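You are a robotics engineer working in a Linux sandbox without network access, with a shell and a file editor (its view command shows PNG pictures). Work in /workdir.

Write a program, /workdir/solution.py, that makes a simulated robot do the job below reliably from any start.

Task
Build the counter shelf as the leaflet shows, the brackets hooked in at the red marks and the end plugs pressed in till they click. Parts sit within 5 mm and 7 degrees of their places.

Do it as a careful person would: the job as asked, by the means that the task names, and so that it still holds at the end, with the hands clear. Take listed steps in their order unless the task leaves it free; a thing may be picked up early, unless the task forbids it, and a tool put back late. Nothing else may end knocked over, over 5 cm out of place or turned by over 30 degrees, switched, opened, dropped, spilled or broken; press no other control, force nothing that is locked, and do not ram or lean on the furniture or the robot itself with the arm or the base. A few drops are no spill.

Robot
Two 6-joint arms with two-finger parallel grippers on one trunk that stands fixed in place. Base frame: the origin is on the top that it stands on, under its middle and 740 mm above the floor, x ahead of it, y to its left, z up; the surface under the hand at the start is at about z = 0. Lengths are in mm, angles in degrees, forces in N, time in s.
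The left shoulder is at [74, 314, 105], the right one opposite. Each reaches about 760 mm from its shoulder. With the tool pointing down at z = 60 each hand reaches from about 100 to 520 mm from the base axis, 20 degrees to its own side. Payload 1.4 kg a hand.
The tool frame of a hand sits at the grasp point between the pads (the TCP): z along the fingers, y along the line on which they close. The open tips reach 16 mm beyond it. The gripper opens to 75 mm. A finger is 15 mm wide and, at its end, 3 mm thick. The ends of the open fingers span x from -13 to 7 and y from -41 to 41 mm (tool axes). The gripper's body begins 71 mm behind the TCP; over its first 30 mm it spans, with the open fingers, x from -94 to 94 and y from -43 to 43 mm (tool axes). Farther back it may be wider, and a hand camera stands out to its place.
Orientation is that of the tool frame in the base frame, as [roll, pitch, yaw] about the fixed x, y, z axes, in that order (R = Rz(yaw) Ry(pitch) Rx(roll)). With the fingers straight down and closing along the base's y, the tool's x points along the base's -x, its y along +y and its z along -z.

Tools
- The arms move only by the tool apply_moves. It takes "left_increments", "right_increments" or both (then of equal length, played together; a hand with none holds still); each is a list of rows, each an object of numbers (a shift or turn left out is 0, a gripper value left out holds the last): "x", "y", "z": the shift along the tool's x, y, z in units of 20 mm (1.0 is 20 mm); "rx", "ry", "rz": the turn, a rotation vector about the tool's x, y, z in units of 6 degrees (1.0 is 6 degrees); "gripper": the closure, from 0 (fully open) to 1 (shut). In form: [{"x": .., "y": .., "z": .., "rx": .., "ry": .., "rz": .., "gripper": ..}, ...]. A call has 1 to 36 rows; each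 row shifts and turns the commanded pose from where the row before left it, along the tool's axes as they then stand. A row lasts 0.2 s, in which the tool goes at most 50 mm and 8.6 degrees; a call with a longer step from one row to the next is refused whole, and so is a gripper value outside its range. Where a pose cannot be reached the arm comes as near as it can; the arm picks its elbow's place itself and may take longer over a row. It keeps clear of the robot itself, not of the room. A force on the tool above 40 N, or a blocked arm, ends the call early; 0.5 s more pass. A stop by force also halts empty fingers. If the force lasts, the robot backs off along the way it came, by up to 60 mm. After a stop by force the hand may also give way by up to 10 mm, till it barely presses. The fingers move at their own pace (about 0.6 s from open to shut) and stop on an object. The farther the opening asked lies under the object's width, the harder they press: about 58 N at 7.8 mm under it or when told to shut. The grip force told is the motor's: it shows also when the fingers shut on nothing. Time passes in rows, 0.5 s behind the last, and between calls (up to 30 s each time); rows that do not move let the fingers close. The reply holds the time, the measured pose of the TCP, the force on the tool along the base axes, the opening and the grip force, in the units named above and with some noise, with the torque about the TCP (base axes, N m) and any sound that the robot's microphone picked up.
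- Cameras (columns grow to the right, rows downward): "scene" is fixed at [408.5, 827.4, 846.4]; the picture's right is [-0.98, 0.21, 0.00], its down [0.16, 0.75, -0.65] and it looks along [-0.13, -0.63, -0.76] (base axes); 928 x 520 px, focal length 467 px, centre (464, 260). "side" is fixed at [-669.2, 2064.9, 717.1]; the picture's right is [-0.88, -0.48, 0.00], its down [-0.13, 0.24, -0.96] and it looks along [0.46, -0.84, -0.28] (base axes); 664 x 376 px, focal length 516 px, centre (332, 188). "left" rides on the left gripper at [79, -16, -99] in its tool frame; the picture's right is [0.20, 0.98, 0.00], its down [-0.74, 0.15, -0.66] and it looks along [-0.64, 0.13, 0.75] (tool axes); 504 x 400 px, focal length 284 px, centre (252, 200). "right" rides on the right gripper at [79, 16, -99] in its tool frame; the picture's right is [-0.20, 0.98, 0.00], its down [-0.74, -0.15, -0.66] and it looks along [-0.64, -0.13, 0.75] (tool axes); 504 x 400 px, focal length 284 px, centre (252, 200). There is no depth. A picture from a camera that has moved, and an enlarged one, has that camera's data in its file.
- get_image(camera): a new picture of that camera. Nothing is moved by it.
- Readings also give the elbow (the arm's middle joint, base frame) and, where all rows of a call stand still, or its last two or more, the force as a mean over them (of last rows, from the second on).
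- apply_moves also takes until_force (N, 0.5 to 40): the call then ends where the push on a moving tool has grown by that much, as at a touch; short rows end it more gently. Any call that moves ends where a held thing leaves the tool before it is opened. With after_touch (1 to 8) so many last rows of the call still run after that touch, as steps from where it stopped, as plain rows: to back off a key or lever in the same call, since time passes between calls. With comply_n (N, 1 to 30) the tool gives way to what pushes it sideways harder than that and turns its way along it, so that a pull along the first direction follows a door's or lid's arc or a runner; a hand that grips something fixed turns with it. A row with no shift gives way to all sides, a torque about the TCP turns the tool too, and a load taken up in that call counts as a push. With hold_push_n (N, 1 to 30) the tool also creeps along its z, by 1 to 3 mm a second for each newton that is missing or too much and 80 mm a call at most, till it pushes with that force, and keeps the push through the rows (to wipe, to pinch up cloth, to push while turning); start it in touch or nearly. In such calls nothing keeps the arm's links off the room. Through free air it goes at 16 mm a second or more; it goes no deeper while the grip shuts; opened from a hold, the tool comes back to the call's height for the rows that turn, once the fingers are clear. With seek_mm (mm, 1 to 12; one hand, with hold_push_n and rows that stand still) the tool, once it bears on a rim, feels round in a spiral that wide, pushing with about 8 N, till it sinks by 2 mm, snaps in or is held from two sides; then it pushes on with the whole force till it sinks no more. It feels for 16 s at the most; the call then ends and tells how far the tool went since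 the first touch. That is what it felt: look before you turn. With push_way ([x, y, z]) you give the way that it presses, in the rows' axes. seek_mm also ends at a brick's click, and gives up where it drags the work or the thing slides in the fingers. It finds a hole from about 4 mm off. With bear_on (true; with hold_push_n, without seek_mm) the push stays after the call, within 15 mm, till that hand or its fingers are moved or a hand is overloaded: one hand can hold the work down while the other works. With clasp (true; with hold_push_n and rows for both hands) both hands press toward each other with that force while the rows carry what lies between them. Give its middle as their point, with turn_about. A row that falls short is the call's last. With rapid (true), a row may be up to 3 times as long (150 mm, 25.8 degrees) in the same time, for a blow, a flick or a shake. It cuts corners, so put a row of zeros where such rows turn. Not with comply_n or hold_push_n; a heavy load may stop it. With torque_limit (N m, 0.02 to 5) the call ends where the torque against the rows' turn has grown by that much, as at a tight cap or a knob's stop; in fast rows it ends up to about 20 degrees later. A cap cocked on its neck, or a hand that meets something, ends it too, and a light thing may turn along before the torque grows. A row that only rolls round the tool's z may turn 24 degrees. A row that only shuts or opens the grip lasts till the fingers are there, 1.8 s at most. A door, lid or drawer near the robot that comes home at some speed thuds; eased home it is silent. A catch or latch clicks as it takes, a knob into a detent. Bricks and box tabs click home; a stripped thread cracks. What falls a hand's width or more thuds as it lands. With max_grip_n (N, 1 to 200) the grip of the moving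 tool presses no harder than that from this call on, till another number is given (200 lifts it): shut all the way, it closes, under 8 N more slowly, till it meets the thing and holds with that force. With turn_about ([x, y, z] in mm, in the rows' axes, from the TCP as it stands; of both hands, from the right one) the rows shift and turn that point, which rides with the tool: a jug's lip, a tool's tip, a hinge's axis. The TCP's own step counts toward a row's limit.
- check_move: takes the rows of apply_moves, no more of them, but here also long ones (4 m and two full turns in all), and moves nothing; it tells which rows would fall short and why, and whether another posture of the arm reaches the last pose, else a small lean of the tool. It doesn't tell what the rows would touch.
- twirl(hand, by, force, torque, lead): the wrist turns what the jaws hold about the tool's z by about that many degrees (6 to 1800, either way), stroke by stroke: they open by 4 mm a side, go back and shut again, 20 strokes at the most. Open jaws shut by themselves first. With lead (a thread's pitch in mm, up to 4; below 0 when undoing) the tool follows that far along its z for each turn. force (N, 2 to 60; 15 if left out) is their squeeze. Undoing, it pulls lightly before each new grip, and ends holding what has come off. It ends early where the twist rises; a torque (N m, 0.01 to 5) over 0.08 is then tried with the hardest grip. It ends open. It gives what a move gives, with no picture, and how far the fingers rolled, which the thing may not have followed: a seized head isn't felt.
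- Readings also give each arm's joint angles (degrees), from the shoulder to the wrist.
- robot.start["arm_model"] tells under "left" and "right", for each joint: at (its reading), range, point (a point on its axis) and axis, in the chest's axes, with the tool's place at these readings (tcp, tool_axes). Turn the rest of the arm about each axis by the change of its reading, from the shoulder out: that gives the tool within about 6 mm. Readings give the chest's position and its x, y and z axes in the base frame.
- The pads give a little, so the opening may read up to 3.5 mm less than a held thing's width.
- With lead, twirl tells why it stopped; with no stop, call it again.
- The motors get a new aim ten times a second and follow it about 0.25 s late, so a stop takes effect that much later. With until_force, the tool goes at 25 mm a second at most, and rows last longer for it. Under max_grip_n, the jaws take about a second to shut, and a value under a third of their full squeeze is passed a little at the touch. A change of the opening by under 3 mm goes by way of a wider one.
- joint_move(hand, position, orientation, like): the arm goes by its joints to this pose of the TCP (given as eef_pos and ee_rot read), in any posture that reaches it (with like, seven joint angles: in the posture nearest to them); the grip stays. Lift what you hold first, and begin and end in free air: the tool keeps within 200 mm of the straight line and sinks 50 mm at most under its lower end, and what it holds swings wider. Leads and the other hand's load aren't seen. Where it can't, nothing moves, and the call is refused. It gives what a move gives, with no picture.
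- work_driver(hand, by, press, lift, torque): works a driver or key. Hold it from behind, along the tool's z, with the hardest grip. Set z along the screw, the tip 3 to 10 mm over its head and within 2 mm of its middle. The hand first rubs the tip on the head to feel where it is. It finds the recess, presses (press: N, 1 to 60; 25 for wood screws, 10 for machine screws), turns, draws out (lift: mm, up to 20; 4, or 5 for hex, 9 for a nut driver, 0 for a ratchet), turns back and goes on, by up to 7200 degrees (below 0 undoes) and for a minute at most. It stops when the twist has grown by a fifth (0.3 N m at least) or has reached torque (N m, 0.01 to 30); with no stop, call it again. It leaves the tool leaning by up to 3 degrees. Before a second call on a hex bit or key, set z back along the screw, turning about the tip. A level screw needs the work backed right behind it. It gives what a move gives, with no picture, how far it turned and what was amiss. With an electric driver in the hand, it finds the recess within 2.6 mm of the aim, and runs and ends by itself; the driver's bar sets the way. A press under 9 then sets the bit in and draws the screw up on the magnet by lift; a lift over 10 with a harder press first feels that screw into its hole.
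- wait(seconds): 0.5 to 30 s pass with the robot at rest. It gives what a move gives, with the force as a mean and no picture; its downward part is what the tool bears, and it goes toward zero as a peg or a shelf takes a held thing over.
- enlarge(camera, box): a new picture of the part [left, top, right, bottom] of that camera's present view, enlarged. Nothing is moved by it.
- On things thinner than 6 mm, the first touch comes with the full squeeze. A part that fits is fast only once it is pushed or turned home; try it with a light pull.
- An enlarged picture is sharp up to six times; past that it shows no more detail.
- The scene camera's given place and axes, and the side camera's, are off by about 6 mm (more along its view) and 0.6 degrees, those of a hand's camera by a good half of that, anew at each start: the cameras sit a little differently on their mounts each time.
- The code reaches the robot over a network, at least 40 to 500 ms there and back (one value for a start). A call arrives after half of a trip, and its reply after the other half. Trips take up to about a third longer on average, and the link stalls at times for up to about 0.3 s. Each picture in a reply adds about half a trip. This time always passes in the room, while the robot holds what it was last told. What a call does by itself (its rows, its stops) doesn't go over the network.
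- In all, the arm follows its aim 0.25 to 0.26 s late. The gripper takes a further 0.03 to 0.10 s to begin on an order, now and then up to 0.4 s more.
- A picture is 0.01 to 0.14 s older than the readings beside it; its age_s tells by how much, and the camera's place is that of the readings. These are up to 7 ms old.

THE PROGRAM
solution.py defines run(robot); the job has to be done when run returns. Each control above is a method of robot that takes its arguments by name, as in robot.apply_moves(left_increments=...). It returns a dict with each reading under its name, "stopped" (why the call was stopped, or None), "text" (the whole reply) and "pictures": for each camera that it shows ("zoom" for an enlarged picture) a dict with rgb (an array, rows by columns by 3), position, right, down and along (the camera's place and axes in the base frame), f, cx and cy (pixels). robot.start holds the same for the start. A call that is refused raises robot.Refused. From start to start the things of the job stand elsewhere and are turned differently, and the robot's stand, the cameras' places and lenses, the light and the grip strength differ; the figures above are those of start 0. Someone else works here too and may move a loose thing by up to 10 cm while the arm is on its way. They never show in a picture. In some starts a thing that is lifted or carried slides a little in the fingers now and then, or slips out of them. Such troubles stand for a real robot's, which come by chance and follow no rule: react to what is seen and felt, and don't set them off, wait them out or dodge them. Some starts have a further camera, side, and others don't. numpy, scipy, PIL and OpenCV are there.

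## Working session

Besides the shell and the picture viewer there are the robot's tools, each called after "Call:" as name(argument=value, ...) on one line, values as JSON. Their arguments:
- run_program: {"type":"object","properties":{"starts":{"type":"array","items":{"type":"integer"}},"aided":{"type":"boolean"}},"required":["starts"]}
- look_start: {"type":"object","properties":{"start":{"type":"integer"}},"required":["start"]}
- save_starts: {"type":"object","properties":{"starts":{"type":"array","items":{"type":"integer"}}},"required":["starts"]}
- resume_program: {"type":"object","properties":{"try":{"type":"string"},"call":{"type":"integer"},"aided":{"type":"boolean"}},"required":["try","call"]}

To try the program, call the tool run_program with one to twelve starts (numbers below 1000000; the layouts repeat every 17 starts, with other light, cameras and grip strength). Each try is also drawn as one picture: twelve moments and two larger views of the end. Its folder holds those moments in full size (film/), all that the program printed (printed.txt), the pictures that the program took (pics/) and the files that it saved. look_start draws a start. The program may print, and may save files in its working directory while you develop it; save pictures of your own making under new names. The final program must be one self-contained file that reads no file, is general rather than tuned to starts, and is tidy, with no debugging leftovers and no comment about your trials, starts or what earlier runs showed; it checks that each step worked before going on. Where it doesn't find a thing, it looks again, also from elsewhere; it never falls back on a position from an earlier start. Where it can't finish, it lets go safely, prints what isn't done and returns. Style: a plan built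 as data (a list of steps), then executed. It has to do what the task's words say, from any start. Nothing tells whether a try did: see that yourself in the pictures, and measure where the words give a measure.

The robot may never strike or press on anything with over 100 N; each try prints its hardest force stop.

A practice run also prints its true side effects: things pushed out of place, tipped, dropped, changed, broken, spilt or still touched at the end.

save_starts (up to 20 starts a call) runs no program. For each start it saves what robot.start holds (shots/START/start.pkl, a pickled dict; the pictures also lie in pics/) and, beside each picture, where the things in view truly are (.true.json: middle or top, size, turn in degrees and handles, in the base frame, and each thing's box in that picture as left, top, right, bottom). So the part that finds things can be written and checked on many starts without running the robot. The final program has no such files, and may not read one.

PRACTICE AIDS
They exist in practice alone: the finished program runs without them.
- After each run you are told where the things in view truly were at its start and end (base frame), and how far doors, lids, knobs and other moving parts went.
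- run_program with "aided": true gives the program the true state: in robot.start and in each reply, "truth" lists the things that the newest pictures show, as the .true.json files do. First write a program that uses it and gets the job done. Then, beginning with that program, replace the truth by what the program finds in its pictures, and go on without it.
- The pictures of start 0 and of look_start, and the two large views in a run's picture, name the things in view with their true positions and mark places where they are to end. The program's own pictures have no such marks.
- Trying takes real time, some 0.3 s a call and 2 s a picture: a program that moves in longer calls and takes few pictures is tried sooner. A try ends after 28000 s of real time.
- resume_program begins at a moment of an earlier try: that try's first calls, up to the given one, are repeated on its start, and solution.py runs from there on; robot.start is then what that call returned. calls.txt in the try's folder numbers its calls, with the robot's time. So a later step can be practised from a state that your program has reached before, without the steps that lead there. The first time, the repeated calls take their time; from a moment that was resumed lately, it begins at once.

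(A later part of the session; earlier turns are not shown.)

```bash
cd /workdir; cat src/d_vision.py
```

```text
# ---------------------------------------------------------------------------
# Seeing: the edges of the shapes are fitted to the edges in the pictures
# ---------------------------------------------------------------------------

BINS, FAR = 12, 3000
RANDOM = np.random.default_rng(1)


class Body:
    """A frame, with or without a shape, placed in its parent's frame."""

    def __init__(self, name, shape=None, local=None, parent=None):
        self.name, self.shape, self.parent = name, shape, parent
        self.local = np.eye(4) if local is None else local.copy()
        self.centre = shape.centre if shape else np.zeros(3)
        self.origin, self.anchor = self.middle, None    # where it was first seen, and its pose on last leaving a hand

    @property
    def pose(self):
        return self.local if self.parent is None else self.parent.pose @ self.local

    @pose.setter
    def pose(self, T):
        self.local = T.copy() if self.parent is None else inv(self.parent.pose) @ T

    @property
    def middle(self):
        return apply(self.pose, self.centre)

    @property
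    def setting(self):
        return self.local

    def displace(self, setting, twist):
        self.local = setting @ nudged(np.eye(4), twist, self.centre)

    def screws(self):
        return screws(self.pose @ shift(*self.centre))

    def chain(self):
        return [self] + (self.parent.chain() if self.parent else [])


def camera_pose(picture):
    return frame(picture["position"], picture["along"], picture["down"])


def solids(bodies):
    """The planes of all pieces of these bodies, in the base frame."""
    return np.vstack([np.zeros((0, PLANES, 4))] + [body.shape.planes @ inv(body.pose) for body in bodies])


def screens(bodies):
    """The same, with a bounding ball for each piece."""
    balls = [np.column_stack([apply(b.pose, b.shape.balls[:, :3]), b.shape.balls[:, 3]]) for b in bodies]
    return solids(bodies), np.vstack([np.zeros((0, 4))] + balls)


def first_hit(eye, points, blockers):
    """For each point, how far from the eye the first screen lies on the way to it."""
    planes, balls = blockers
    rays, length = unit(points - eye), norm(points - eye)
    along = (balls[:, :3] - eye) @ rays.T
    near = (norm(balls[:, :3] - eye)[:, None] ** 2 - along ** 2 < balls[:, 3:] ** 2) & (along - balls[:, 3:] < length)
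    piece, ray = np.nonzero(near)
    start = (planes[:, :, :3] @ eye + planes[:, :, 3] + 0.05)[piece]
    slope = np.einsum("ijk,ik->ij", planes[piece, :, :3], rays[ray]) + 1e-9
    enters = np.where(slope < 0, -start / slope, -np.inf).max(1, initial=-np.inf)
    leaves = np.where(slope > 0, -start / slope, np.inf).min(1, initial=np.inf)
    hits = (enters < leaves) & (enters > 0)
    np.minimum.at(length, ray[hits], enters[hits])
    return length


def hidden(eye, points, blockers, slack=0.6):
    return first_hit(eye, points, blockers) < norm(points - eye) - slack


class Lens:
    """How a camera, which is a body, maps the room to a picture."""

    def __init__(self, picture, camera):
        self.camera, self.f = camera, float(picture["f"])
        self.centre = np.array([picture["cx"], picture["cy"]], float) - 0.5
        self.size = np.array(np.shape(picture["rgb"])[1::-1])

    def project(self, points):
        """The pixels and depths of points of the base frame."""
        p = apply(inv(self.camera.pose), points)
        depth = np.maximum(p[..., 2], 1.0)
        return self.centre + self.f * p[..., :2] / depth[..., None], depth

    def shows(self, pixels, border=3):
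        return ((pixels > border) & (pixels < self.size - 1 - border)).all(-1)

    def sight(self, points, blockers):
        """How well the points show, from 0 to 1: best from near and from above."""
        eye, (pixels, depth) = self.camera.pose[:3, 3], self.project(points)
        shown = self.shows(pixels, 12) & ~hidden(eye, points, blockers)
        return shown * np.minimum(1, self.f / depth / 0.8) * unit(eye - points)[:, 2]

    def flow(self, points):
        """How the pixels of points move with a screw (points x 2 x 6)."""
        C = self.camera.pose
        p = apply(inv(C), points)
        depth = np.maximum(p[:, 2], 1)[:, None, None]
        J = C[:3, :3].T @ sway(points)
        return self.f / depth * (J[:, :2] - p[:, :2, None] / depth * J[:, 2:])


class View(Lens):
    """One picture with its edges and colours."""

    def __init__(self, picture, camera):
        super().__init__(picture, camera)
        self.rgb = np.asarray(picture["rgb"], np.uint8)
        rgb = np.float32(self.rgb)
        mix = np.array([[0.33, 0.34, 0.33], [0.5, -0.5, 0], [0.25, 0.25, -0.5]], np.float32)
        smooth = cv2.GaussianBlur(rgb @ mix.T, (0, 0), 0.9)
        self.gx, self.gy = (np.int16(cv2.Sobel(smooth, cv2.CV_32F, k, 1 - k, scale=16)) for k in (1, 0))
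        self.noise = max(32.0, float(np.percentile(norm(np.hypot(self.gx[::3, ::3], self.gy[::3, ::3])), 40)))
        self.colour = self._colours(cv2.GaussianBlur(rgb, (0, 0), 1.2))
        self.claimed = np.zeros(rgb.shape[:2], np.uint8)

    def bare(self, pixels):
        """Which pixels may show an edge of something new."""
        return self.lookup(self.claimed, 0, pixels)[0] == 0

    def claim(self, outline):
        """Sets aside the edges that an outline accounts for."""
        pixels, depths = self.project(apply(outline.body.pose, outline.point))
        for (u, v), depth in zip(np.round(pixels), depths):
            cv2.circle(self.claimed, (int(u), int(v)), int(1.8 + 0.7 * self.f / depth), 1, -1)
        self.__dict__.pop("distance", None)

    @staticmethod
    def _colours(rgb):
        """For each of the four colours, how well each pixel agrees with it (0 to 255)."""
        r, g, b = np.log(rgb + 8).transpose(2, 0, 1)
        red = np.clip((r - g - 0.4) / 0.2, 0, 1) * np.clip((0.45 - (g - b)) / 0.2, 0, 1)
        green = np.clip((g - r - 0.06) / 0.15, 0, 1) * np.clip((g - b - 0.15) / 0.2, 0, 1)
        rest = (1 - red) * (1 - green)
        glare, dark = (rgb[..., 0] - 205) / 30, np.clip((np.percentile(g[::4, ::4], 90) - 0.6 - g) / 0.4, 0, 1)
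        wood = rest * np.clip(np.maximum((r - b - 0.15) / 0.2, glare), 0, 1)
        grey = rest * np.clip((0.55 + 0.1 * dark - abs(r - b)) / 0.2, 0, 1)
        return np.uint8(255 * np.array([grey, wood, red, green]))

    def distance(self):
        """For each edge direction, each pixel's distance from an edge of that direction, in thirds of a pixel."""
        gx, gy = (cv2.GaussianBlur(np.float32(g), (0, 0), 0.8) for g in (self.gx, self.gy))
        xx, yy, xy = (gx * gx).sum(2), (gy * gy).sum(2), (gx * gy).sum(2)
        angle = 0.5 * np.arctan2(2 * xy, xx - yy)
        size = np.minimum(np.sqrt(xx + yy) * (100 / self.noise), 30000)
        edges = cv2.Canny((size * np.cos(angle)).astype(np.int16), (size * np.sin(angle)).astype(np.int16),
                          220, 400, L2gradient=True) > 0
        _, labels, stats, _ = cv2.connectedComponentsWithStats(edges.astype(np.uint8))
        edges &= (stats[labels, cv2.CC_STAT_AREA] > 6) & (self.claimed == 0)
        rows, columns = np.nonzero(edges)
        turned = angle[rows, columns] * BINS / np.pi
        maps = np.empty((BINS, *edges.shape), np.uint8)
        for k in range(BINS):
            blank = np.ones(edges.shape, np.uint8)
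            own = abs((turned - k + BINS / 2) % BINS - BINS / 2) < 1
            blank[rows[own], columns[own]] = 0
            maps[k] = np.minimum(3 * cv2.distanceTransform(blank, cv2.DIST_L2, 3) + 0.5, 255)
        return maps

    def lookup(self, maps, layer, pixels):
        """The maps' values at the pixels, and which of these lie in the picture."""
        width, height = self.size
        u, v = (pixels[..., 0] + 0.5).astype(np.int32), (pixels[..., 1] + 0.5).astype(np.int32)
        within = (u >= 0) & (u < width) & (v >= 0) & (v < height)
        return maps.ravel().take((layer * height + v) * width + u, mode="clip"), within

    def agreement(self, edges, layer, weight, faces, colour, tint, reach):
        """For many placings: how near edge points lie to edges of their direction, and face points to their colour."""
        distance, within = self.lookup(self.distance, layer, edges)
        score = np.where(within, 1 / (1 + (distance / np.float32(1.8 * reach + 3)) ** 2), np.float32(0.4)) @ weight
        if len(colour):
            value, within = self.lookup(self.colour, colour, faces)
            score += 0.5 * np.where(within, value / np.float32(255), np.float32(0.6)) @ tint / tint.sum()
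        return score

    def edges_across(self, pixels, normals, reach):
        """The offsets and strengths of the edges that cross short lines along the normals."""
        steps = np.arange(-reach, reach + 1, dtype=np.float32)
        along = normals[:, ::-1] * (1, -1)
        gx = gy = 0
        for side in (-1.5, 0, 1.5):
            at = ((pixels + side * along)[:, None] + steps[:, None] * normals[:, None]).astype(np.float32)
            gx = gx + cv2.remap(self.gx, at, None, cv2.INTER_LINEAR) / 3
            gy = gy + cv2.remap(self.gy, at, None, cv2.INTER_LINEAR) / 3
        across = norm(gx * normals[:, None, :1] + gy * normals[:, None, 1:]) / self.noise
        askew = norm(gx * along[:, None, :1] + gy * along[:, None, 1:]) / self.noise
        before, at, after = across[:, :-2], across[:, 1:-1], across[:, 2:]
        peak = (at > before) & (at >= after) & (at > 2) & (askew[:, 1:-1] < 0.8 + 0.35 * at)
        halo = cv2.dilate(across.astype(np.float32), np.ones((1, 9), np.uint8))[:, 1:-1]
        strength = np.where(peak, np.clip((at - 1.5) / 4, 0, 1) * (at / (halo + 1e-6)) ** 1.5, 0)
        offset = steps[1:-1] + 0.5 * (before - after) / np.minimum(before - 2 * at + after, -1e-6)
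        best = np.argsort(-strength, 1)[:, :4]
        return np.take_along_axis(offset, best, 1).clip(-reach, reach), np.take_along_axis(strength, best, 1)


class Outline:
    """The edge points and face points of a body that a view should show."""

    def __init__(self, view, body, blockers, most=260, border=3, fresh=False):
        self.view, self.body = view, body
        shape, T, eye = body.shape, body.pose, view.camera.pose[:3, 3]
        own_eye = apply(inv(T), eye)
        sight = unit(own_eye - shape.point)
        front1, front2 = (sight * shape.n1).sum(1), (sight * shape.n2).sum(1)
        middle = unit(shape.n1 + shape.n2)
        rim = unit(np.cross(shape.way, sight))
        rim *= np.sign((rim * middle).sum(1))[:, None]
        crease = (front1 > 0) & (front2 > 0)
        point = shape.point + shape.bevel[:, None] * (np.where(crease[:, None], middle, rim) - shape.n1 - shape.n2)
        pixels, depth = view.project(apply(T, point))
        seen = view.shows(pixels, border) & (depth > 15) & (view.bare(pixels) if fresh else True) & (np.maximum(front1, front2) > 0.05)
        seen &= (abs((sight * shape.way).sum(1)) < 0.97) & (shape.length * view.f / depth > 5)
        seen &= ~crease | (np.minimum(front1, front2) > 0.05)
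        index = np.nonzero(seen & (~crease | shape.creased))[0]
        index = index[~hidden(eye, apply(T, shape.point[index]), blockers)]
        stride = max(1.0, len(index) / most)
        index = index[np.arange(0, len(index) - 0.5, stride).astype(int)]
        self.index, self.point, self.way, self.crease = index, point[index], shape.way[index], crease[index]
        self.blur = np.hypot(0.15, shape.bevel[index] * np.where(self.crease, 0.5, 0.1))
        scale = view.f / depth[index]
        self.weight = np.minimum(1, SPACING * stride / np.maximum(np.clip(shape.length[index], 6, 25), 8 / scale))
        self.weight *= np.where(self.crease & (shape.bevel[index] > 0), 0.5, 1)
        skin = apply(T, shape.skin)
        index = np.nonzero(((unit(own_eye - shape.skin) * shape.skin_normal).sum(1) > 0.25)
                           & view.shows(view.project(skin)[0], border))[0][:400]
        index = index[~hidden(eye, skin[index], blockers)][:most // 3]
        self.skin, self.colour = shape.skin[index], shape.skin_colour[index]
        self.found = self.strength = None
        self.trust = 1 / (1 + self.weight @ (depth[self.index] / FAR) ** 2)    # far off, many edges share their errors
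        self.near = float(np.clip(np.median(scale) / 2.5, 1, 2.5)) if len(scale) else 1.0

    def lines(self):
        """The edge points in the base frame, their pixels, normals there, and spreads in pixels."""
        T = self.body.pose
        points = apply(T, self.point)
        pixels, depth = self.view.project(points)
        along = unit(self.view.project(apply(T, self.point + 0.1 * self.way))[0] - pixels)
        return points, pixels, along[:, ::-1] * (1, -1), np.hypot(0.45, self.blur * self.view.f / depth)

    def collect(self, reach):
        _, pixels, normals, _ = self.lines()
        offset, self.strength = self.view.edges_across(pixels, normals, int(reach * self.near))
        self.found = pixels[:, None] + offset[..., None] * normals[:, None]

    def match(self, slack):
        """Each point's offset to its likeliest edges, and how sure that is."""
        points, pixels, normals, spread = self.lines()
        offsets = ((self.found - pixels[:, None]) * normals[:, None]).sum(2)
        spread = np.hypot(spread, slack * self.near)
        odds = self.strength * np.exp(-0.5 * (offsets / (1.5 * spread[:, None])) ** 2)
        total = odds.sum(1)
        return points, normals, (odds * offsets).sum(1) / (total + 1e-9), total / (total + 0.12), spread

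    def evidence(self, slack=None):
        """The information on the body's screw against the camera, and the pull of the edges (None: as expected)."""
        if slack is None:
            (points, _, normals, spread), offset, sure = self.lines(), 0 * self.weight, np.where(self.crease, 0.4, 0.8)
        else:
            points, normals, offset, sure, spread = self.match(slack)
        A = np.einsum("ij,ijk->ik", normals, self.view.flow(points))
        weighted = A.T * (self.trust * sure * self.weight / spread ** 2)
        return weighted @ A, weighted @ offset

    def colour_share(self):
        if not len(self.skin):
            return 1.0
        pixels = self.view.project(apply(self.body.pose, self.skin))[0]
        value, within = self.view.lookup(self.view.colour, self.colour, pixels)
        return float(value[within].mean()) / 255 if within.any() else 1.0


def tally(body, views):
    """In some views, each with its screens: how much more of a body's outline lies on edges than by chance, and how much shows."""
    total = np.zeros(2)
    for outline in (Outline(view, body, hiding, 2000) for view, hiding in views):
        if len(outline.point):
            outline.collect(5)
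            total += outline.weight @ (outline.match(0.7)[3] - 0.4), outline.weight.sum()
    return total


def turned_over(body, turns, views):
    """Which of some turns about its own axes best fits a body to some views, and by what lead."""
    totals = [tally(Body(body.name, body.shape, body.pose @ T), views)[0] for T in turns]
    note("turns", np.array(totals))
    return turns[np.argmax(totals)], max(totals) - totals[0]


def support(outlines):
    """The share of the outlines that lies on edges, lessened where the colours are wrong."""
    outlines = [o for o in outlines if len(o.point)]
    if not outlines:
        return 0.0
    weights = [o.weight * np.where(o.crease, 0.6, 1) for o in outlines]
    return float(sum((w @ o.match(0)[3]) / 0.89 * min(1, 0.3 + o.colour_share()) for w, o in zip(weights, outlines))
                 / sum(w.sum() for w in weights))


class Belief:
    """The joint uncertainty of all bodies. Each has six freedoms, in mm and degrees."""

    def __init__(self):
        self.bodies, self.cov = [], np.zeros((0, 0))

    def own(self, body):
        k = 6 * self.bodies.index(body)
        return slice(k, k + 6)

    def loosen(self, body, spread, axes=None, keep=1.0):
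        """Adds doubt along a frame's axes (else the body's), after keeping a share of the old doubt."""
        if body not in self.bodies:
            self.bodies.append(body)
            self.cov = np.pad(self.cov, (0, 6))
        own = self.own(body)
        root = np.eye(6) if axes is None else np.linalg.solve(body.screws(), screws(axes))
        root = root * np.repeat(spread, 6 // len(spread))
        self.cov[own] *= keep
        self.cov[:, own] *= keep
        self.cov[own, own] += root @ root.T

    def forget(self, body):
        if body in self.bodies:
            self.cov = np.delete(np.delete(self.cov, self.own(body), 0), self.own(body), 1)
            self.bodies.remove(body)

    def screws(self, body, base):
        """How a body moves against a base body, or the room, with all the freedoms."""
        S = np.zeros((6, len(self.cov)))
        own, other = set(body.chain()), set(base.chain() if base else [])
        for link in (own ^ other).intersection(self.bodies):
            S[:, self.own(link)] = link.screws() * (1 if link in own else -1)
        return S

    def attach(self, body, parent):
        A = np.eye(len(self.cov))
        A[self.own(body)] = np.linalg.solve(body.screws(), self.screws(body, parent))
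        self.cov = A @ self.cov @ A.T
        T, body.parent = body.pose, parent
        body.pose = T

    def doubt(self, body, base=None, points=None):
        """The largest spread (mm) of a body's corners, or of some points, against a base body."""
        J = sway(apply(body.pose, body.shape.corners[::3] if points is None else points)) @ self.screws(body, base)
        return float(np.sqrt(((J @ self.cov) * J).sum((1, 2)).max()))

    def spreads(self, body, base, points):
        """The largest spread of a body's points against a base body, along each of the body's axes."""
        J = body.pose[:3, :3].T @ sway(apply(body.pose, points)) @ self.screws(body, base)
        return np.sqrt(((J @ self.cov) * J).sum(2).max(0))

    def snapshot(self):
        return [b.setting for b in self.bodies], self.cov.copy()

    def restore(self, snapshot, state=None):
        settings, self.cov = snapshot[0], snapshot[1].copy()
        state = np.zeros(len(self.cov)) if state is None else state
        for body, setting, twist in zip(self.bodies, settings, state.reshape(-1, 6)):
            body.displace(setting, twist)

    def solve(self, start, state, outlines, slacks):
        """Moves the bodies till the outlines lie on their edges. Gives the state and how unlikely it was."""
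        prior = start[1]
        for slack in slacks:
            info, pull = np.zeros_like(prior), np.zeros(len(prior))
            for outline in outlines:
                S = self.screws(outline.body, outline.view.camera)
                H, g = outline.evidence(slack)
                info, pull = info + S.T @ H @ S, pull + S.T @ g
            gain = np.linalg.inv(np.eye(len(prior)) + info @ prior)
            stress = gain @ (pull + info @ state)
            state, cov = prior @ stress, prior @ gain
            self.restore((start[0], (cov + cov.T) / 2), state)
        return state, float(stress @ state)

    def guesses(self, outlines, count, tries, wide):
        """The best few distinct states from a search, coarse to fine, through what is still in doubt.

        A wide search goes farther, and isn't made where so little shows that it would fit anywhere.
        """
        view = outlines[0].view
        root = np.linalg.cholesky(self.cov + 1e-6 * np.eye(len(self.cov))) * (1 + wide)
        lines = [o.lines() for o in outlines]
        skins = [apply(o.body.pose, o.skin) for o in outlines]
        pixels = np.vstack([line[1] for line in lines] + [view.project(s)[0] for s in skins])
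        S = [self.screws(o.body, view.camera) @ root for o in outlines]
        J = np.vstack([view.flow(p) @ s for p, s in zip([line[0] for line in lines] + skins, S * 2)])
        normals = np.vstack([line[2] for line in lines])
        layer = np.round(np.arctan2(normals[:, 1], normals[:, 0]) * BINS / np.pi).astype(int) % BINS
        weight = np.concatenate([o.weight * np.where(o.crease, 0.6, 1) for o in outlines])
        colour = np.concatenate([o.colour for o in outlines])
        n = len(layer)
        _, size, axes = np.linalg.svd(J.reshape(-1, len(root)) / np.sqrt(len(J)), full_matrices=False)
        size, axes = size[:7][size[:7] > 0.7], axes[:7][size[:7] > 0.7]
        if not len(size) or size[0] < 1.5:
            return [np.zeros(len(root))]
        if wide and weight[view.shows(pixels[:n])].sum() < 3 * np.log(np.maximum(1, size / 3)).sum():
            return []
        moves = (J @ axes.T).reshape(-1, len(size)).T.astype(np.float32)
        weight = (weight / weight.sum()).astype(np.float32)
        tint = np.where(colour >= RED, 3, 1).astype(np.float32)
        reach = 2.0
        while np.prod(np.maximum(1, 3.5 * size / reach)) > tries:
            reach *= 1.15
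        tries = int(min(tries, 300 + 30 * np.prod(np.maximum(1, size))))
        trial = np.vstack([np.zeros(len(size)), 1.25 * RANDOM.standard_normal((tries, len(size)))])
        while True:
            score = -0.004 * (trial ** 2).sum(1)
            for k in range(0, len(trial), 1000):
                at = (trial[k:k + 1000].astype(np.float32) @ moves).reshape(-1, len(pixels), 2) + pixels.astype(np.float32)
                score[k:k + 1000] += view.agreement(at[:, :n], layer, weight, at[:, n:], colour, tint, reach)
            order = np.argsort(-score)[:600]
            last = reach <= 2
            kept = trial[order[:1]]
            for candidate in trial[order]:
                if len(kept) < (count if last else 24) and norm((kept - candidate) * size).min() > (6 if last else 0.8 * reach):
                    kept = np.vstack([kept, candidate])
            if last:
                return [root @ axes.T @ k for k in kept]
            noise = RANDOM.standard_normal((len(kept), tries // 64, len(size))) * np.minimum(0.5 * reach / size, 0.6)
            trial = np.vstack([kept, (kept[:, None] + noise).reshape(-1, len(size))])
            reach *= 0.68

    def fit(self, view, bodies, scene, least=0.4, evidence=1.5, tries=4000, count=3, wide=False):
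        """Fits the bodies to a view. Gives the outlines of those that it bears out; the others play no part."""
        def outlines(some, most, border=3):
            blockers = screens(scene)
            return [o for o in (Outline(view, b, blockers, most, border) for b in some) if len(o.point) > 3]

        start, best = self.snapshot(), (-np.inf,)
        rough = outlines(bodies, max(40, 180 // max(1, len(bodies))), -25)
        for state in self.guesses(rough, count + 3 * wide, tries * (1 + 2 * wide), wide) if rough else []:
            self.restore(start, state)
            for reach, slacks in ((9, (3, 3, 2)), (5, (1.5, 1, 0.5, 0))):
                fine = outlines([o.body for o in rough], 260)
                for outline in fine:
                    outline.collect(reach)
                state, strain = self.solve(start, state, fine, slacks)
            if sum(o.weight.sum() for o in fine) > evidence:
                best = max(best, (support(fine) - 0.003 * strain / (1 + 3 * wide), state, fine), key=lambda b: b[0])
        if best[0] < 0.6 * least:
            self.restore(start)
            return []
        self.restore(start, best[1])
        good = [o for o in best[2] if support([o]) > least]
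        self.solve(start, best[1], good, (0,))
        return good
```

```bash
cd /workdir; cat src/g_world.py; sed -n '296,312p;433,500p' runs/033_start130/log.txt | cut -c1-190
```

```text
# ---------------------------------------------------------------------------
# The world: the robot, the things around it, and looking at them
# ---------------------------------------------------------------------------

def upright_axes(body):
    """The base frame's axes at a body's middle."""
    return shift(*body.middle)


def trunk(margin):
    return [rod_piece((0, 0, 80), (-130, 0, 500), 30 + margin), (np.vstack([ring(0, 0, z, 53 + margin) for z in (0, 72 + margin)]), GREY, 0)]


class World:
    def __init__(self, robot):
        self.robot, self.belief, self.things, self.clicked = robot, Belief(), [], False
        self.lost, self.errors = [], []        # the parts to seek, and all that were not where they seemed to be
        self.mishaps, self.setbacks = [], 0    # in the present step: the legs that went wrong, and all fresh starts
        self.arms = [Arm(self, "left", 1), Arm(self, "right", -1)]
        self.camera = Body("scene", None, camera_pose(robot.start["pictures"]["scene"]))
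        self.lens = Lens(robot.start["pictures"]["scene"], self.camera)
        self.belief.loosen(self.camera, (6, 6, 10, 0.6, 0.6, 0.6))
        self.first_doubt = self.belief.cov.copy()
        plates = [(box((22, 98), (y - 102, y + 102), (0, 4)), GREY, 0) for y in (-300, 300)]
        self.table = Body("table", Shape([(box((-150, 900), 1200, (-40, 0)), WOOD, 0), *plates]))
        self.plates = Body("plates", Shape(plates))
        self.set_guard(11)
        self.furnish(560, box((190, 900), 1200, (0, 105)), layers(((350, 900), (-280, 420), 0), ((485, 900), (-280, 420), 275)))

    def furnish(self, wall, *unexplored):
        """Higher up, where the wrists come, the wall is given a wider berth."""
        boxes = [box((wall, wall + 80), 1200, (0, 900)), box((wall - 18, wall), 1200, (170, 900)), *unexplored]
        self.wall, self.room = wall, Body("room", Shape([(corners, GREY, 0) for corners in boxes] + trunk(0)))

    def set_guard(self, margin):
        """The robot wants some room round its trunk."""
        self.guard = Body("guard", Shape(trunk(margin)))

    def set_wall(self):
        """The wall stands just behind the trays and the leaflet."""
        behind = {"left tray": 255, "right tray": 255, "leaflet": 125}
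        self.furnish(np.median([b.middle[0] + behind[b.name] for b in self.things if b.name in behind]))

    def beyond(self, points):
        """How far points lie outside the work area, which ends a hand's width beside the trays."""
        middle = np.mean([b.middle[1] for b in self.things if b.name in TRAYS])
        return np.max([abs(points[..., 1] - middle) - 570, 40 - points[..., 0], points[..., 0] - self.wall], 0)

    def add(self, kind, T, spread, parent=None):
        body = Body(kind, SHAPES[kind], T, parent)
        self.things.append(body)
        self.belief.loosen(body, spread, upright_axes(body))
        return body

    def find(self, kind):
        return [b for b in self.things if b.name == kind]

    def remove(self, body):
        self.belief.forget(body)
        self.things.remove(body)

    def holder(self, body):
        return next((arm for arm in self.arms if arm.held is body), None)

    def is_built(self, body):
        """Whether it bears another part, or is borne by one."""
        return body.parent in self.things or any(b.parent is body for b in self.things)

    def blockers(self, arm, without=()):
        """All that an arm must keep clear of."""
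        things = [b for b in self.things if b is not arm.held]
        links = solids([b for b in arm.other.links if b not in without]) - (0, 0, 0, 10)
        return np.vstack([links, solids([b for b in [self.table, self.room, self.guard, *things, *arm.other.bodies[:4]] if b not in without])])

    def call(self, name, **arguments):
        """Calls the robot and takes in its reply."""
        try:
            reply = getattr(self.robot, name)(**arguments)
        except self.robot.Refused as refusal:
            raise Barred(f"{name} was refused: {refusal}") from refusal
        self.text = reply["text"]
        for sound in re.findall("snap|click|pop", self.text.partition("heard:")[2]):
            self.clicked = sound != "pop"
        for arm in self.arms if "left_eef_pos" in reply else ():
            before = arm.motors
            arm.read(reply)
            if arm.name + "_increments" in arguments or arm.sweep(arm.motors, before) > 3:
                arm.stirred(before)
            if reply["stopped"]:
                arm.command = arm.reading
            arm.adrift |= bool(reply["stopped"]) or arm.name + " hand out of reach" in self.text
        for arm in self.arms:
            if arm.held and arm.empty():
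                part, arm.held = arm.held, None
                part.anchor = part.pose
                self.belief.attach(part, None)
                raise Lost(part)
        return reply

    def send(self, name, aims, **options):
        """A call with rows that command motor angles."""
        commands = {arm: arm.command for arm in aims}
        rows = {arm.name + "_increments": arm.rows(a) for arm, a in aims.items()}
        try:
            return self.call(name, **rows, **options)
        except Barred:
            name = None
            raise
        finally:
            for arm in aims if name != "apply_moves" else ():
                arm.command = commands[arm]

    def play(self, aims, **options):
        """Commands the motors of one arm or both, row by row."""
        if not all(np.isfinite(a).all() for a in aims.values()):
            raise Barred("out of reach")
        first = 2 + int(max(abs(a[0] - arm.commanded).max() for arm, a in aims.items()) / (7 if options.get("rapid") else 2.5))
        aims = {arm: np.vstack([np.linspace(arm.commanded, a[0], first)[1:-1], a]) for arm, a in aims.items()}
        count = max(len(a) for a in aims.values())
        shares = np.linspace(0, 1, min(count, 30) + 1)[1:]
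        self.send("check_move", {arm: a[np.round(shares * (len(a) - 1)).astype(int)] for arm, a in aims.items()})
        if "fall short" in self.text:
            raise Barred(self.text)
        for rows in np.array_split(np.arange(count), (count + 35) // 36):
            stopped = self.send("apply_moves", {arm: a[np.minimum(rows, len(a) - 1)] for arm, a in aims.items()}, **options)["stopped"]
            if stopped:
                raise Failed(stopped)

    def scenery(self, eye):
        """What can hide things from a camera; eye is an arm or the world itself."""
        robot = [b for arm in self.arms for b in arm.bodies if arm is not eye or b is not arm.wrist]
        return [*self.things, *robot, self.plates]

    def view(self, eye, spot=None, width=None):
        """A new picture, or one enlarged to show a width (mm) around a spot."""
        name = eye.camera.name
        if spot is None:
            return View(self.call("get_image", camera=name)["pictures"][name], eye.camera)
        (pixel,), (depth,) = eye.lens.project([spot])
        size = eye.lens.size * np.clip(width * eye.lens.f / depth / eye.lens.size[1], 0.2, 0.8)
        corner = np.clip(pixel - size / 2, 0, eye.lens.size - size)
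        zoom = self.call("enlarge", camera=name, box=[int(v) for v in (*corner, *(corner + size))])
        return View(zoom["pictures"]["zoom"], eye.camera)

    def digest(self, eye, view, wanted=(), wide=False):
        """Fits what is known to a view, with a wider search for wanted things. Gives the things that it bears out."""
        belief, scene = self.belief, self.scenery(eye)
        shown = [b for b in self.things if b.name != "leaflet" and view.shows(view.project(apply(b.pose, b.shape.point[::5]))[0], -30).any()]
        for body in shown:
            belief.loosen(body, (0.06, 0.03))
        doubts = {b: belief.doubt(b, None if b.parent is None else b.parent) for b in shown}
        known = [b for b in shown if doubts[b] < 2.5 + min(doubts.values())]
        outlines = belief.fit(view, known, scene, wide=wide)
        outlines += [o for body in shown if body not in known for o in belief.fit(view, [body], scene, 0.5, 3, wide=wide and not outlines)]
        seen = {o.body: support([o]) for o in outlines}
        for root in dict.fromkeys(b.chain()[-1] if self.is_built(b) else b for b in wanted):
            group = [b for b in shown if root in b.chain()]
            for size in (3, 8, 20) if root.name in FIXTURES or (root.shape.radius > 100 and self.holder(root)) else (3, 8):
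                before = np.mean([seen.get(b, 0) for b in group]) if root in group else 1
                if before < (0.35 if root.name in FIXTURES else 0.75):
                    start = belief.snapshot()
                    self.unsettle(root, size)
                    found = {o.body: support([o]) for o in belief.fit(view, group, scene, 0.55, 12 if root.name in FIXTURES else 3)}
                    if sum(found.values()) / len(group) > before + (0.25 if root.name in FIXTURES else 0.08):
                        note("re-found", root.name, size, before, *found.values())
                        seen.update(found)
                    else:
                        belief.restore(start)
        return list(seen)

    def unsettle(self, body, size):
        """Allows for a thing having moved by about this many mm."""
        arm = self.holder(body)
        if arm:
            self.belief.loosen(body, size * np.array([1, 0.5, 1, 1.2, 1.2, 1.2] if arm.rough else [1, 0.05, 1, 0.1, 1.2, 0.1]), arm.hand.pose)
        elif body.parent is None:
            tilt = 0.01 if body.name in FIXTURES else 0.2
            self.belief.loosen(body, size * np.array([1, 1, tilt, tilt, tilt, 40 / (20 + body.shape.radius)]), upright_axes(body))
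        else:
            self.belief.loosen(body, (0.6 * size, 30 * size / (20 + body.shape.radius)))

    def look(self, eye, wanted=(), spots=(), width=90):
        """Looks with a camera, and closer at some spots. Gives the things that it saw."""
        seen = self.digest(eye, self.view(eye), wanted) if eye is not self or not len(spots) else []
        blockers = screens([b for b in self.scenery(eye) if b not in wanted])
        for spot in spots:
            if eye.lens.shows(eye.lens.project([spot])[0])[0] and not hidden(eye.camera.pose[:3, 3], spot[None], blockers, 25)[0]:
                unsure = [b for b in wanted if self.holder(b) or not (b in seen or eye is self or self.is_built(b))]
                seen += self.digest(eye, self.view(eye, spot, width), unsure)
        return seen

    def find_fingers(self, arm):
        """Finds how the hand's camera sits, from where it sees the fingertips."""
        tips = [Body("tip", TIPS[s], shift(y=s * arm.gap / 2), arm.hand) for s in (-1, 1)]
        view = self.view(arm, apply(arm.hand.pose, (-5, 0, 0)), 100)
        return len(self.belief.fit(view, tips, tips, 0.5)) == 2

    def viewpoints(self, arm, targets, span, rise, ghosts=(), count=40):
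        """Free postures in which the arm's camera looks at one of the targets; rise favours those from above."""
        found, others = np.zeros((0, 6)), solids([*arm.other.bodies, *ghosts])
        for spare in (15, 10, 5, 0, -6):
            way = unit(RANDOM.standard_normal((6000, 3)) + (0, 0, rise * (0.5 + spare / 30)))
            eyes = targets[RANDOM.integers(len(targets), size=6000)] + way * RANDOM.uniform(span[0], span[1] + 150 - 10 * spare, (6000, 1))
            q = arm.posture(frame(eyes, -way, RANDOM.standard_normal((6000, 3))) @ turn(x=-17) @ inv(arm.camera.local))
            q = q[(arm.leeway(q) > 3) & (eyes[:, 2] > 60)][:400]
            q = q[arm.room(q, self.blockers(arm), enough=45) > 24 + spare] if len(q) else q
            q = q[arm.room(q, others, enough=65) > 42 + spare] if len(q) else q
            found = np.vstack([found, q])[:count]
            if len(found) > count / 2:
                break
        return found

    def previews(self, arm, q):
        """For each posture, the lens and what would screen its view."""
        lens, others = copy.copy(arm.lens), screens([b for b in self.scenery(arm) if b not in arm.bodies])
        for T in arm.base.pose @ tool_pose(q):
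            lens.camera, hand = Body("camera", None, T @ arm.camera.local), arm.hand_at(T, arm.gap)
            yield lens, [np.vstack(pair) for pair in zip(others, screens(hand[:1] + hand[2:]))]

    def lookouts(self, arm, points, worth):
        """Postures from which the arm's camera sees most of some points, with what that is worth, the best first."""
        q = self.viewpoints(arm, points[RANDOM.choice(len(points), 500, p=worth / worth.sum())], (230, 450), 1.8, count=70)
        q = q[arm.height(q, None) > 105] if len(q) else q
        values = np.array([lens.sight(points, hiding) @ worth for lens, hiding in self.previews(arm, q)]) / (1 + arm.sweep(q, arm.q) / 6000)
        return [(values[k], arm, q[k]) for k in np.argsort(-values)[:3]]

    def vantages(self, arm, spots, bodies, ghosts=()):
        """Postures from which the arm's camera tells where the bodies are at some spots, the best first."""
        q, costs = self.viewpoints(arm, np.vstack([spots, np.mean(spots, 0)]), (130, 330), 0.5, ghosts), []
        for lens, hiding in self.previews(arm, q):
            cost = 0.0
            for body in bodies:
                at_spot = screws(shift(*min(spots, key=lambda s: norm(s - body.middle))))
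                info = at_spot.T @ Outline(lens, body, hiding, 120).evidence()[0] @ at_spot
                spread = np.diag(np.linalg.inv(info + np.eye(6) / 4))
                cost += spread[:3].sum() + 0.5 * spread[3:].sum()
            costs.append(cost)
        return q[np.argsort(np.array(costs) * (1 + arm.sweep(q, arm.q) / 3000))][:3]

    def send_to(self, arm, postures):
        """Moves an arm to the first of some postures that it can get to. Gives whether there was one."""
        for q in postures:
            with contextlib.suppress(Failed):
                arm.go(q)
                return True
        return False
  254 c121   pic24 right 0.4s lef0.7 upr0.7 boa0.6 *pli0.8
  254 c121 pre [1.8 -2.9 27.0 0.3 -0.2 0.2]
  258 c123     mv r 18 lag [0.1 0.5 -0.1 0.2 0.1 0.0] F [0.3 0.1 0.2]
  258 c124   pic25 right 0.2s lef0.7 upr0.7 *pli0.8
  258 c124 pre [-0.9 0.1 0.8 -0.1 0.1 -0.0]
  263 c126     mv r 20 lag [0.1 0.4 -0.4 0.6 -0.0 0.1] F [0.6 -0.8 0.7]
  263 c126 at [0.8 0.3 -2.3 0.2 -0.0 0.0]
  266 c128     mv r 12 lag [0.1 0.3 -0.3 0.6 -0.0 0.1] F [-0.7 0.5 -0.2]
  266 c128 at [-0.1 0.7 -1.5 0.1 0.0 0.1]
  267 c129 gap 37.10 37.00
  275 c131 STOPPED apply_moves stopped in row 34 (right hand): the held thing left the tool; the commanded pose is now the measured one
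  275 c131     mv l 104 lag [-33.3 -8.0 4.4 6.5 0.9 -94.7] F [-1.5 0.7 -7.2]
  275 c131     mv r 104 lag [-2.6 -8.4 0.3 6.1 18.3 -55.2] F [-0.3 -0.6 -1.4]
  282 c133     mv l 26 lag [1.3 -0.7 0.2 3.8 0.6 -4.3] F [2.8 4.4 1.8]
  282 c133     mv r 32 lag [0.5 -0.2 -0.4 0.2 0.3 -0.7] F [-0.6 -0.3 0.2]
  282 c133 carry [-2.0 -12.4 -6.8 -2.7 -0.2 -5.9] [2.8 4.4 1.8]
  282 c133 carry [-0.5 -4.7 -3.6 -0.5 0.9 -1.5] [-0.6 -0.3 0.2]
  461 c255 ===== right upright 0
  461 c255 [373.0 -273.1 27.6] 0.43 0.34 ['right']
  461 c255 leg right [0.0 -5.9 141.0] [0.0 1.0 -0.2] [0.0 -0.2 -1.0] 26.20 0.97 18.00 0.00
  466 c258     mv r 15 lag [-0.2 -1.3 1.0 -1.3 -1.1 -0.5] F [-4.1 -0.3 -0.2]
  466 c259   pic64 right 0.6s rig0.8 boa0.9 pli0.7 rai0.8 bra0.7 bra0.7 MISS upright
  466 c259 FAILED <prog.Body object at 0x7f34086ba250>
  466 c259    why Lost ['upright'] ['fit_part', 'fetch', 'take', 'pick', 'reach_for']
  471 c262     mv r 15 lag [0.8 0.5 -0.8 1.4 0.8 0.9] F [-0.2 1.1 1.3]
  471 c263   pic65 scene 0.3s *lef0.6 upr0.4 boa0.8 *rig0.6 *pli0.7 bra0.6 bra0.4 rai0.9 bra0.7 plu0.7
  471 c264   pic66 left 0.0s  MISS left tray MISS right tray MISS plinth
  471 c265   pic67 right 0.0s  MISS left tray MISS right tray MISS plinth
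  471 c265 ===== right upright 1
  471 c266   pic68 scene 0.2s upr0.5 rig0.6 pli0.8 bra0.7 bra0.5
  478 c268     mv r 27 lag [-0.4 -1.0 -0.7 -1.3 1.2 0.9] F [-0.6 -1.7 1.1]
  478 c269   pic69 right 0.5s rig0.7 boa0.6 pli0.9 rai0.8 bra0.9 bra0.8 bra0.5 plu0.8
  478 c270   pic70 scene 0.2s upr0.6 rig0.6 pli0.8 rai0.4 bra0.7 bra0.5
  481 c272     mv r 6 lag [-0.5 1.2 -0.8 -1.3 1.5 0.5] F [1.2 0.2 0.4]
  481 c273   pic71 right 0.6s rig0.7 boa0.9 pli0.9 rai0.8 bra0.8 bra0.8 plu0.8
  481 c273 try upright [369.8 -298.8 24.1] [-0.4 -0.9 -0.0] 83.98 0.72 2
  481 c273 try upright [518.4 -320.5 23.0] [-0.0 -1.0 -0.0] -45.01 0.34 1
  481 c273 try upright [496.7 -200.5 161.8] [0.4 0.1 -0.9] 104.10 0.33 0
  481 c273 try upright [345.8 -235.3 66.1] [0.3 0.9 0.4] -111.09 0.56 1
  481 c273 try upright [242.4 -284.8 33.2] [-0.3 -0.9 -0.1] 101.32 0.38 1
  481 c273 try upright [285.2 -287.6 33.2] [-1.0 0.3 -0.1] 79.00 0.32 1
  481 c273 try upright [412.3 -86.3 142.4] [0.9 0.3 -0.4] -149.47 0.17 0
  481 c273 try upright [194.9 -516.1 140.0] [-0.0 -0.0 1.0] -11.78 0.08 0
  481 c273 try upright [379.8 279.8 28.0] [-0.0 -1.0 0.0] 64.66 0.00 0
  481 c273 try upright [372.8 -276.5 27.7] [-0.1 -1.0 -0.0] 90.86 0.14 0
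  481 c273 try upright [372.6 -299.2 24.3] [0.4 -0.9 0.0] 83.99 0.62 2
  481 c273 try upright [371.8 -299.3 23.9] [-0.4 0.9 0.0] -96.24 0.69 2
  481 c273 try upright [369.8 -299.0 24.0] [0.4 0.9 -0.0] -96.11 0.74 2
  481 c273 try upright [369.7 -296.6 24.1] [-0.9 0.3 -0.0] 83.42 0.44 2
  481 c273 try upright [369.8 -296.6 24.1] [0.9 -0.3 0.0] -96.49 0.44 2
  481 c273 try upright [371.4 -299.1 26.1] [0.9 0.4 -0.0] 84.91 0.56 2
  481 c273 try upright [373.2 -297.0 24.3] [-0.9 -0.3 0.0] -96.77 0.38 1
  481 c273 try upright [350.5 -296.9 24.2] [-0.4 -0.9 -0.0] 83.70 0.56 2
  481 c273 try upright [389.4 -301.2 24.0] [-0.4 -0.9 -0.0] 84.09 0.56 2
  481 c273 try upright [348.7 -235.2 66.6] [-0.3 0.9 -0.4] -112.34 0.46 1
  481 c273 try upright [347.7 -234.2 67.4] [0.3 -0.9 -0.4] 65.71 0.40 1
  481 c273 try upright [346.1 -236.2 65.9] [-0.3 -0.9 0.4] 66.94 0.41 1
  481 c273 try upright [345.3 -236.7 68.3] [0.9 -0.3 0.4] -53.87 0.31 0
  481 c273 try upright [347.0 -237.1 66.6] [-0.9 0.3 0.4] 126.06 0.30 1
  481 c273 try upright [347.7 -234.2 67.1] [-0.9 -0.2 -0.4] -54.40 0.13 0
  481 c273 try upright [348.2 -236.5 68.4] [0.9 0.2 -0.4] 124.42 0.39 1
  481 c273 try upright [325.4 -247.0 56.4] [0.3 0.9 0.4] -111.10 0.43 1
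  481 c273 try upright [361.2 -226.5 73.4] [0.3 0.9 0.4] -111.44 0.49 1
  481 c273 SURVEY rounds 2 missing [] cpu 10.38
  496 c275     mv r 29 lag [0.5 0.8 1.1 1.4 -1.1 -1.1] F [0.7 0.8 -1.7]
  496 c275 [369.8 -299.2 24.1] inf inf []
  496 c275 [369.8 -299.2 24.1] inf inf []
  496 c275 [369.8 -299.2 24.1] inf inf []
  496 c275 drag right [0.2 -0.2 -0.9] [369.8 -299.2 24.1] [0.0 -0.0 -0.0] [35.5 -6.3 0.0]
  499 c277     mv r 1 lag [-0.1 -0.1 0.0 0.2 0.3 0.3] F [0.1 -0.2 0.9]
  503 c280     mv r 14 lag [-0.1 0.7 -0.9 -0.9 1.2 -0.7] F [1.4 -0.1 0.5]
  503 c281   pic72 right 0.3s rig0.7 boa0.8 rai0.9 bra0.8 bra0.8 plu0.6 *upr0.8
  508 c283     mv r 19 lag [-0.5 0.2 0.2 -0.4 0.2 -0.3] F [-0.8 -0.8 -0.5]
  511 c285     mv r 11 lag [0.2 0.1 0.2 -0.1 -0.1 0.1] F [-0.1 0.1 -0.3]
  511 c285 low [0.5 -1.0 0.2 0.1 -0.0 -0.3] [-0.1 0.1 -0.3]
  515 c287     mv r 18 lag [-0.0 0.1 0.5 1.0 -0.1 -0.5] F [-1.4 -0.6 0.9]
  515 c287 rub [2.6 0.9 1.1 0.5 -0.4 -0.4] [-1.4 -0.6 0.9]
  519 c289     mv r 14 lag [-0.4 0.3 0.0 -0.3 0.2 -0.3] F [0.0 -0.9 0.1]
  519 c289 FAILED <prog.Body object at 0x7f34086b9e50>
  519 c289    why Lost ['upright'] ['fit_part', 'fetch']
  523 c292     mv r 14 lag [0.4 0.4 1.1 1.0 -1.2 1.1] F [-0.1 1.2 -2.0]
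  523 c293   pic73 scene 0.7s *lef0.7 boa0.8 *rig0.6 *pli0.6 bra0.5 bra0.5 rai0.9 bra0.7 plu0.8 *pli0.7 *pli0.7 *pli0.7
  523 c294   pic74 left 0.0s  MISS left tray MISS right tray MISS plinth
  523 c295   pic75 right 0.0s  MISS left tray MISS right tray MISS plinth
  523 c295 ===== right upright 2
```

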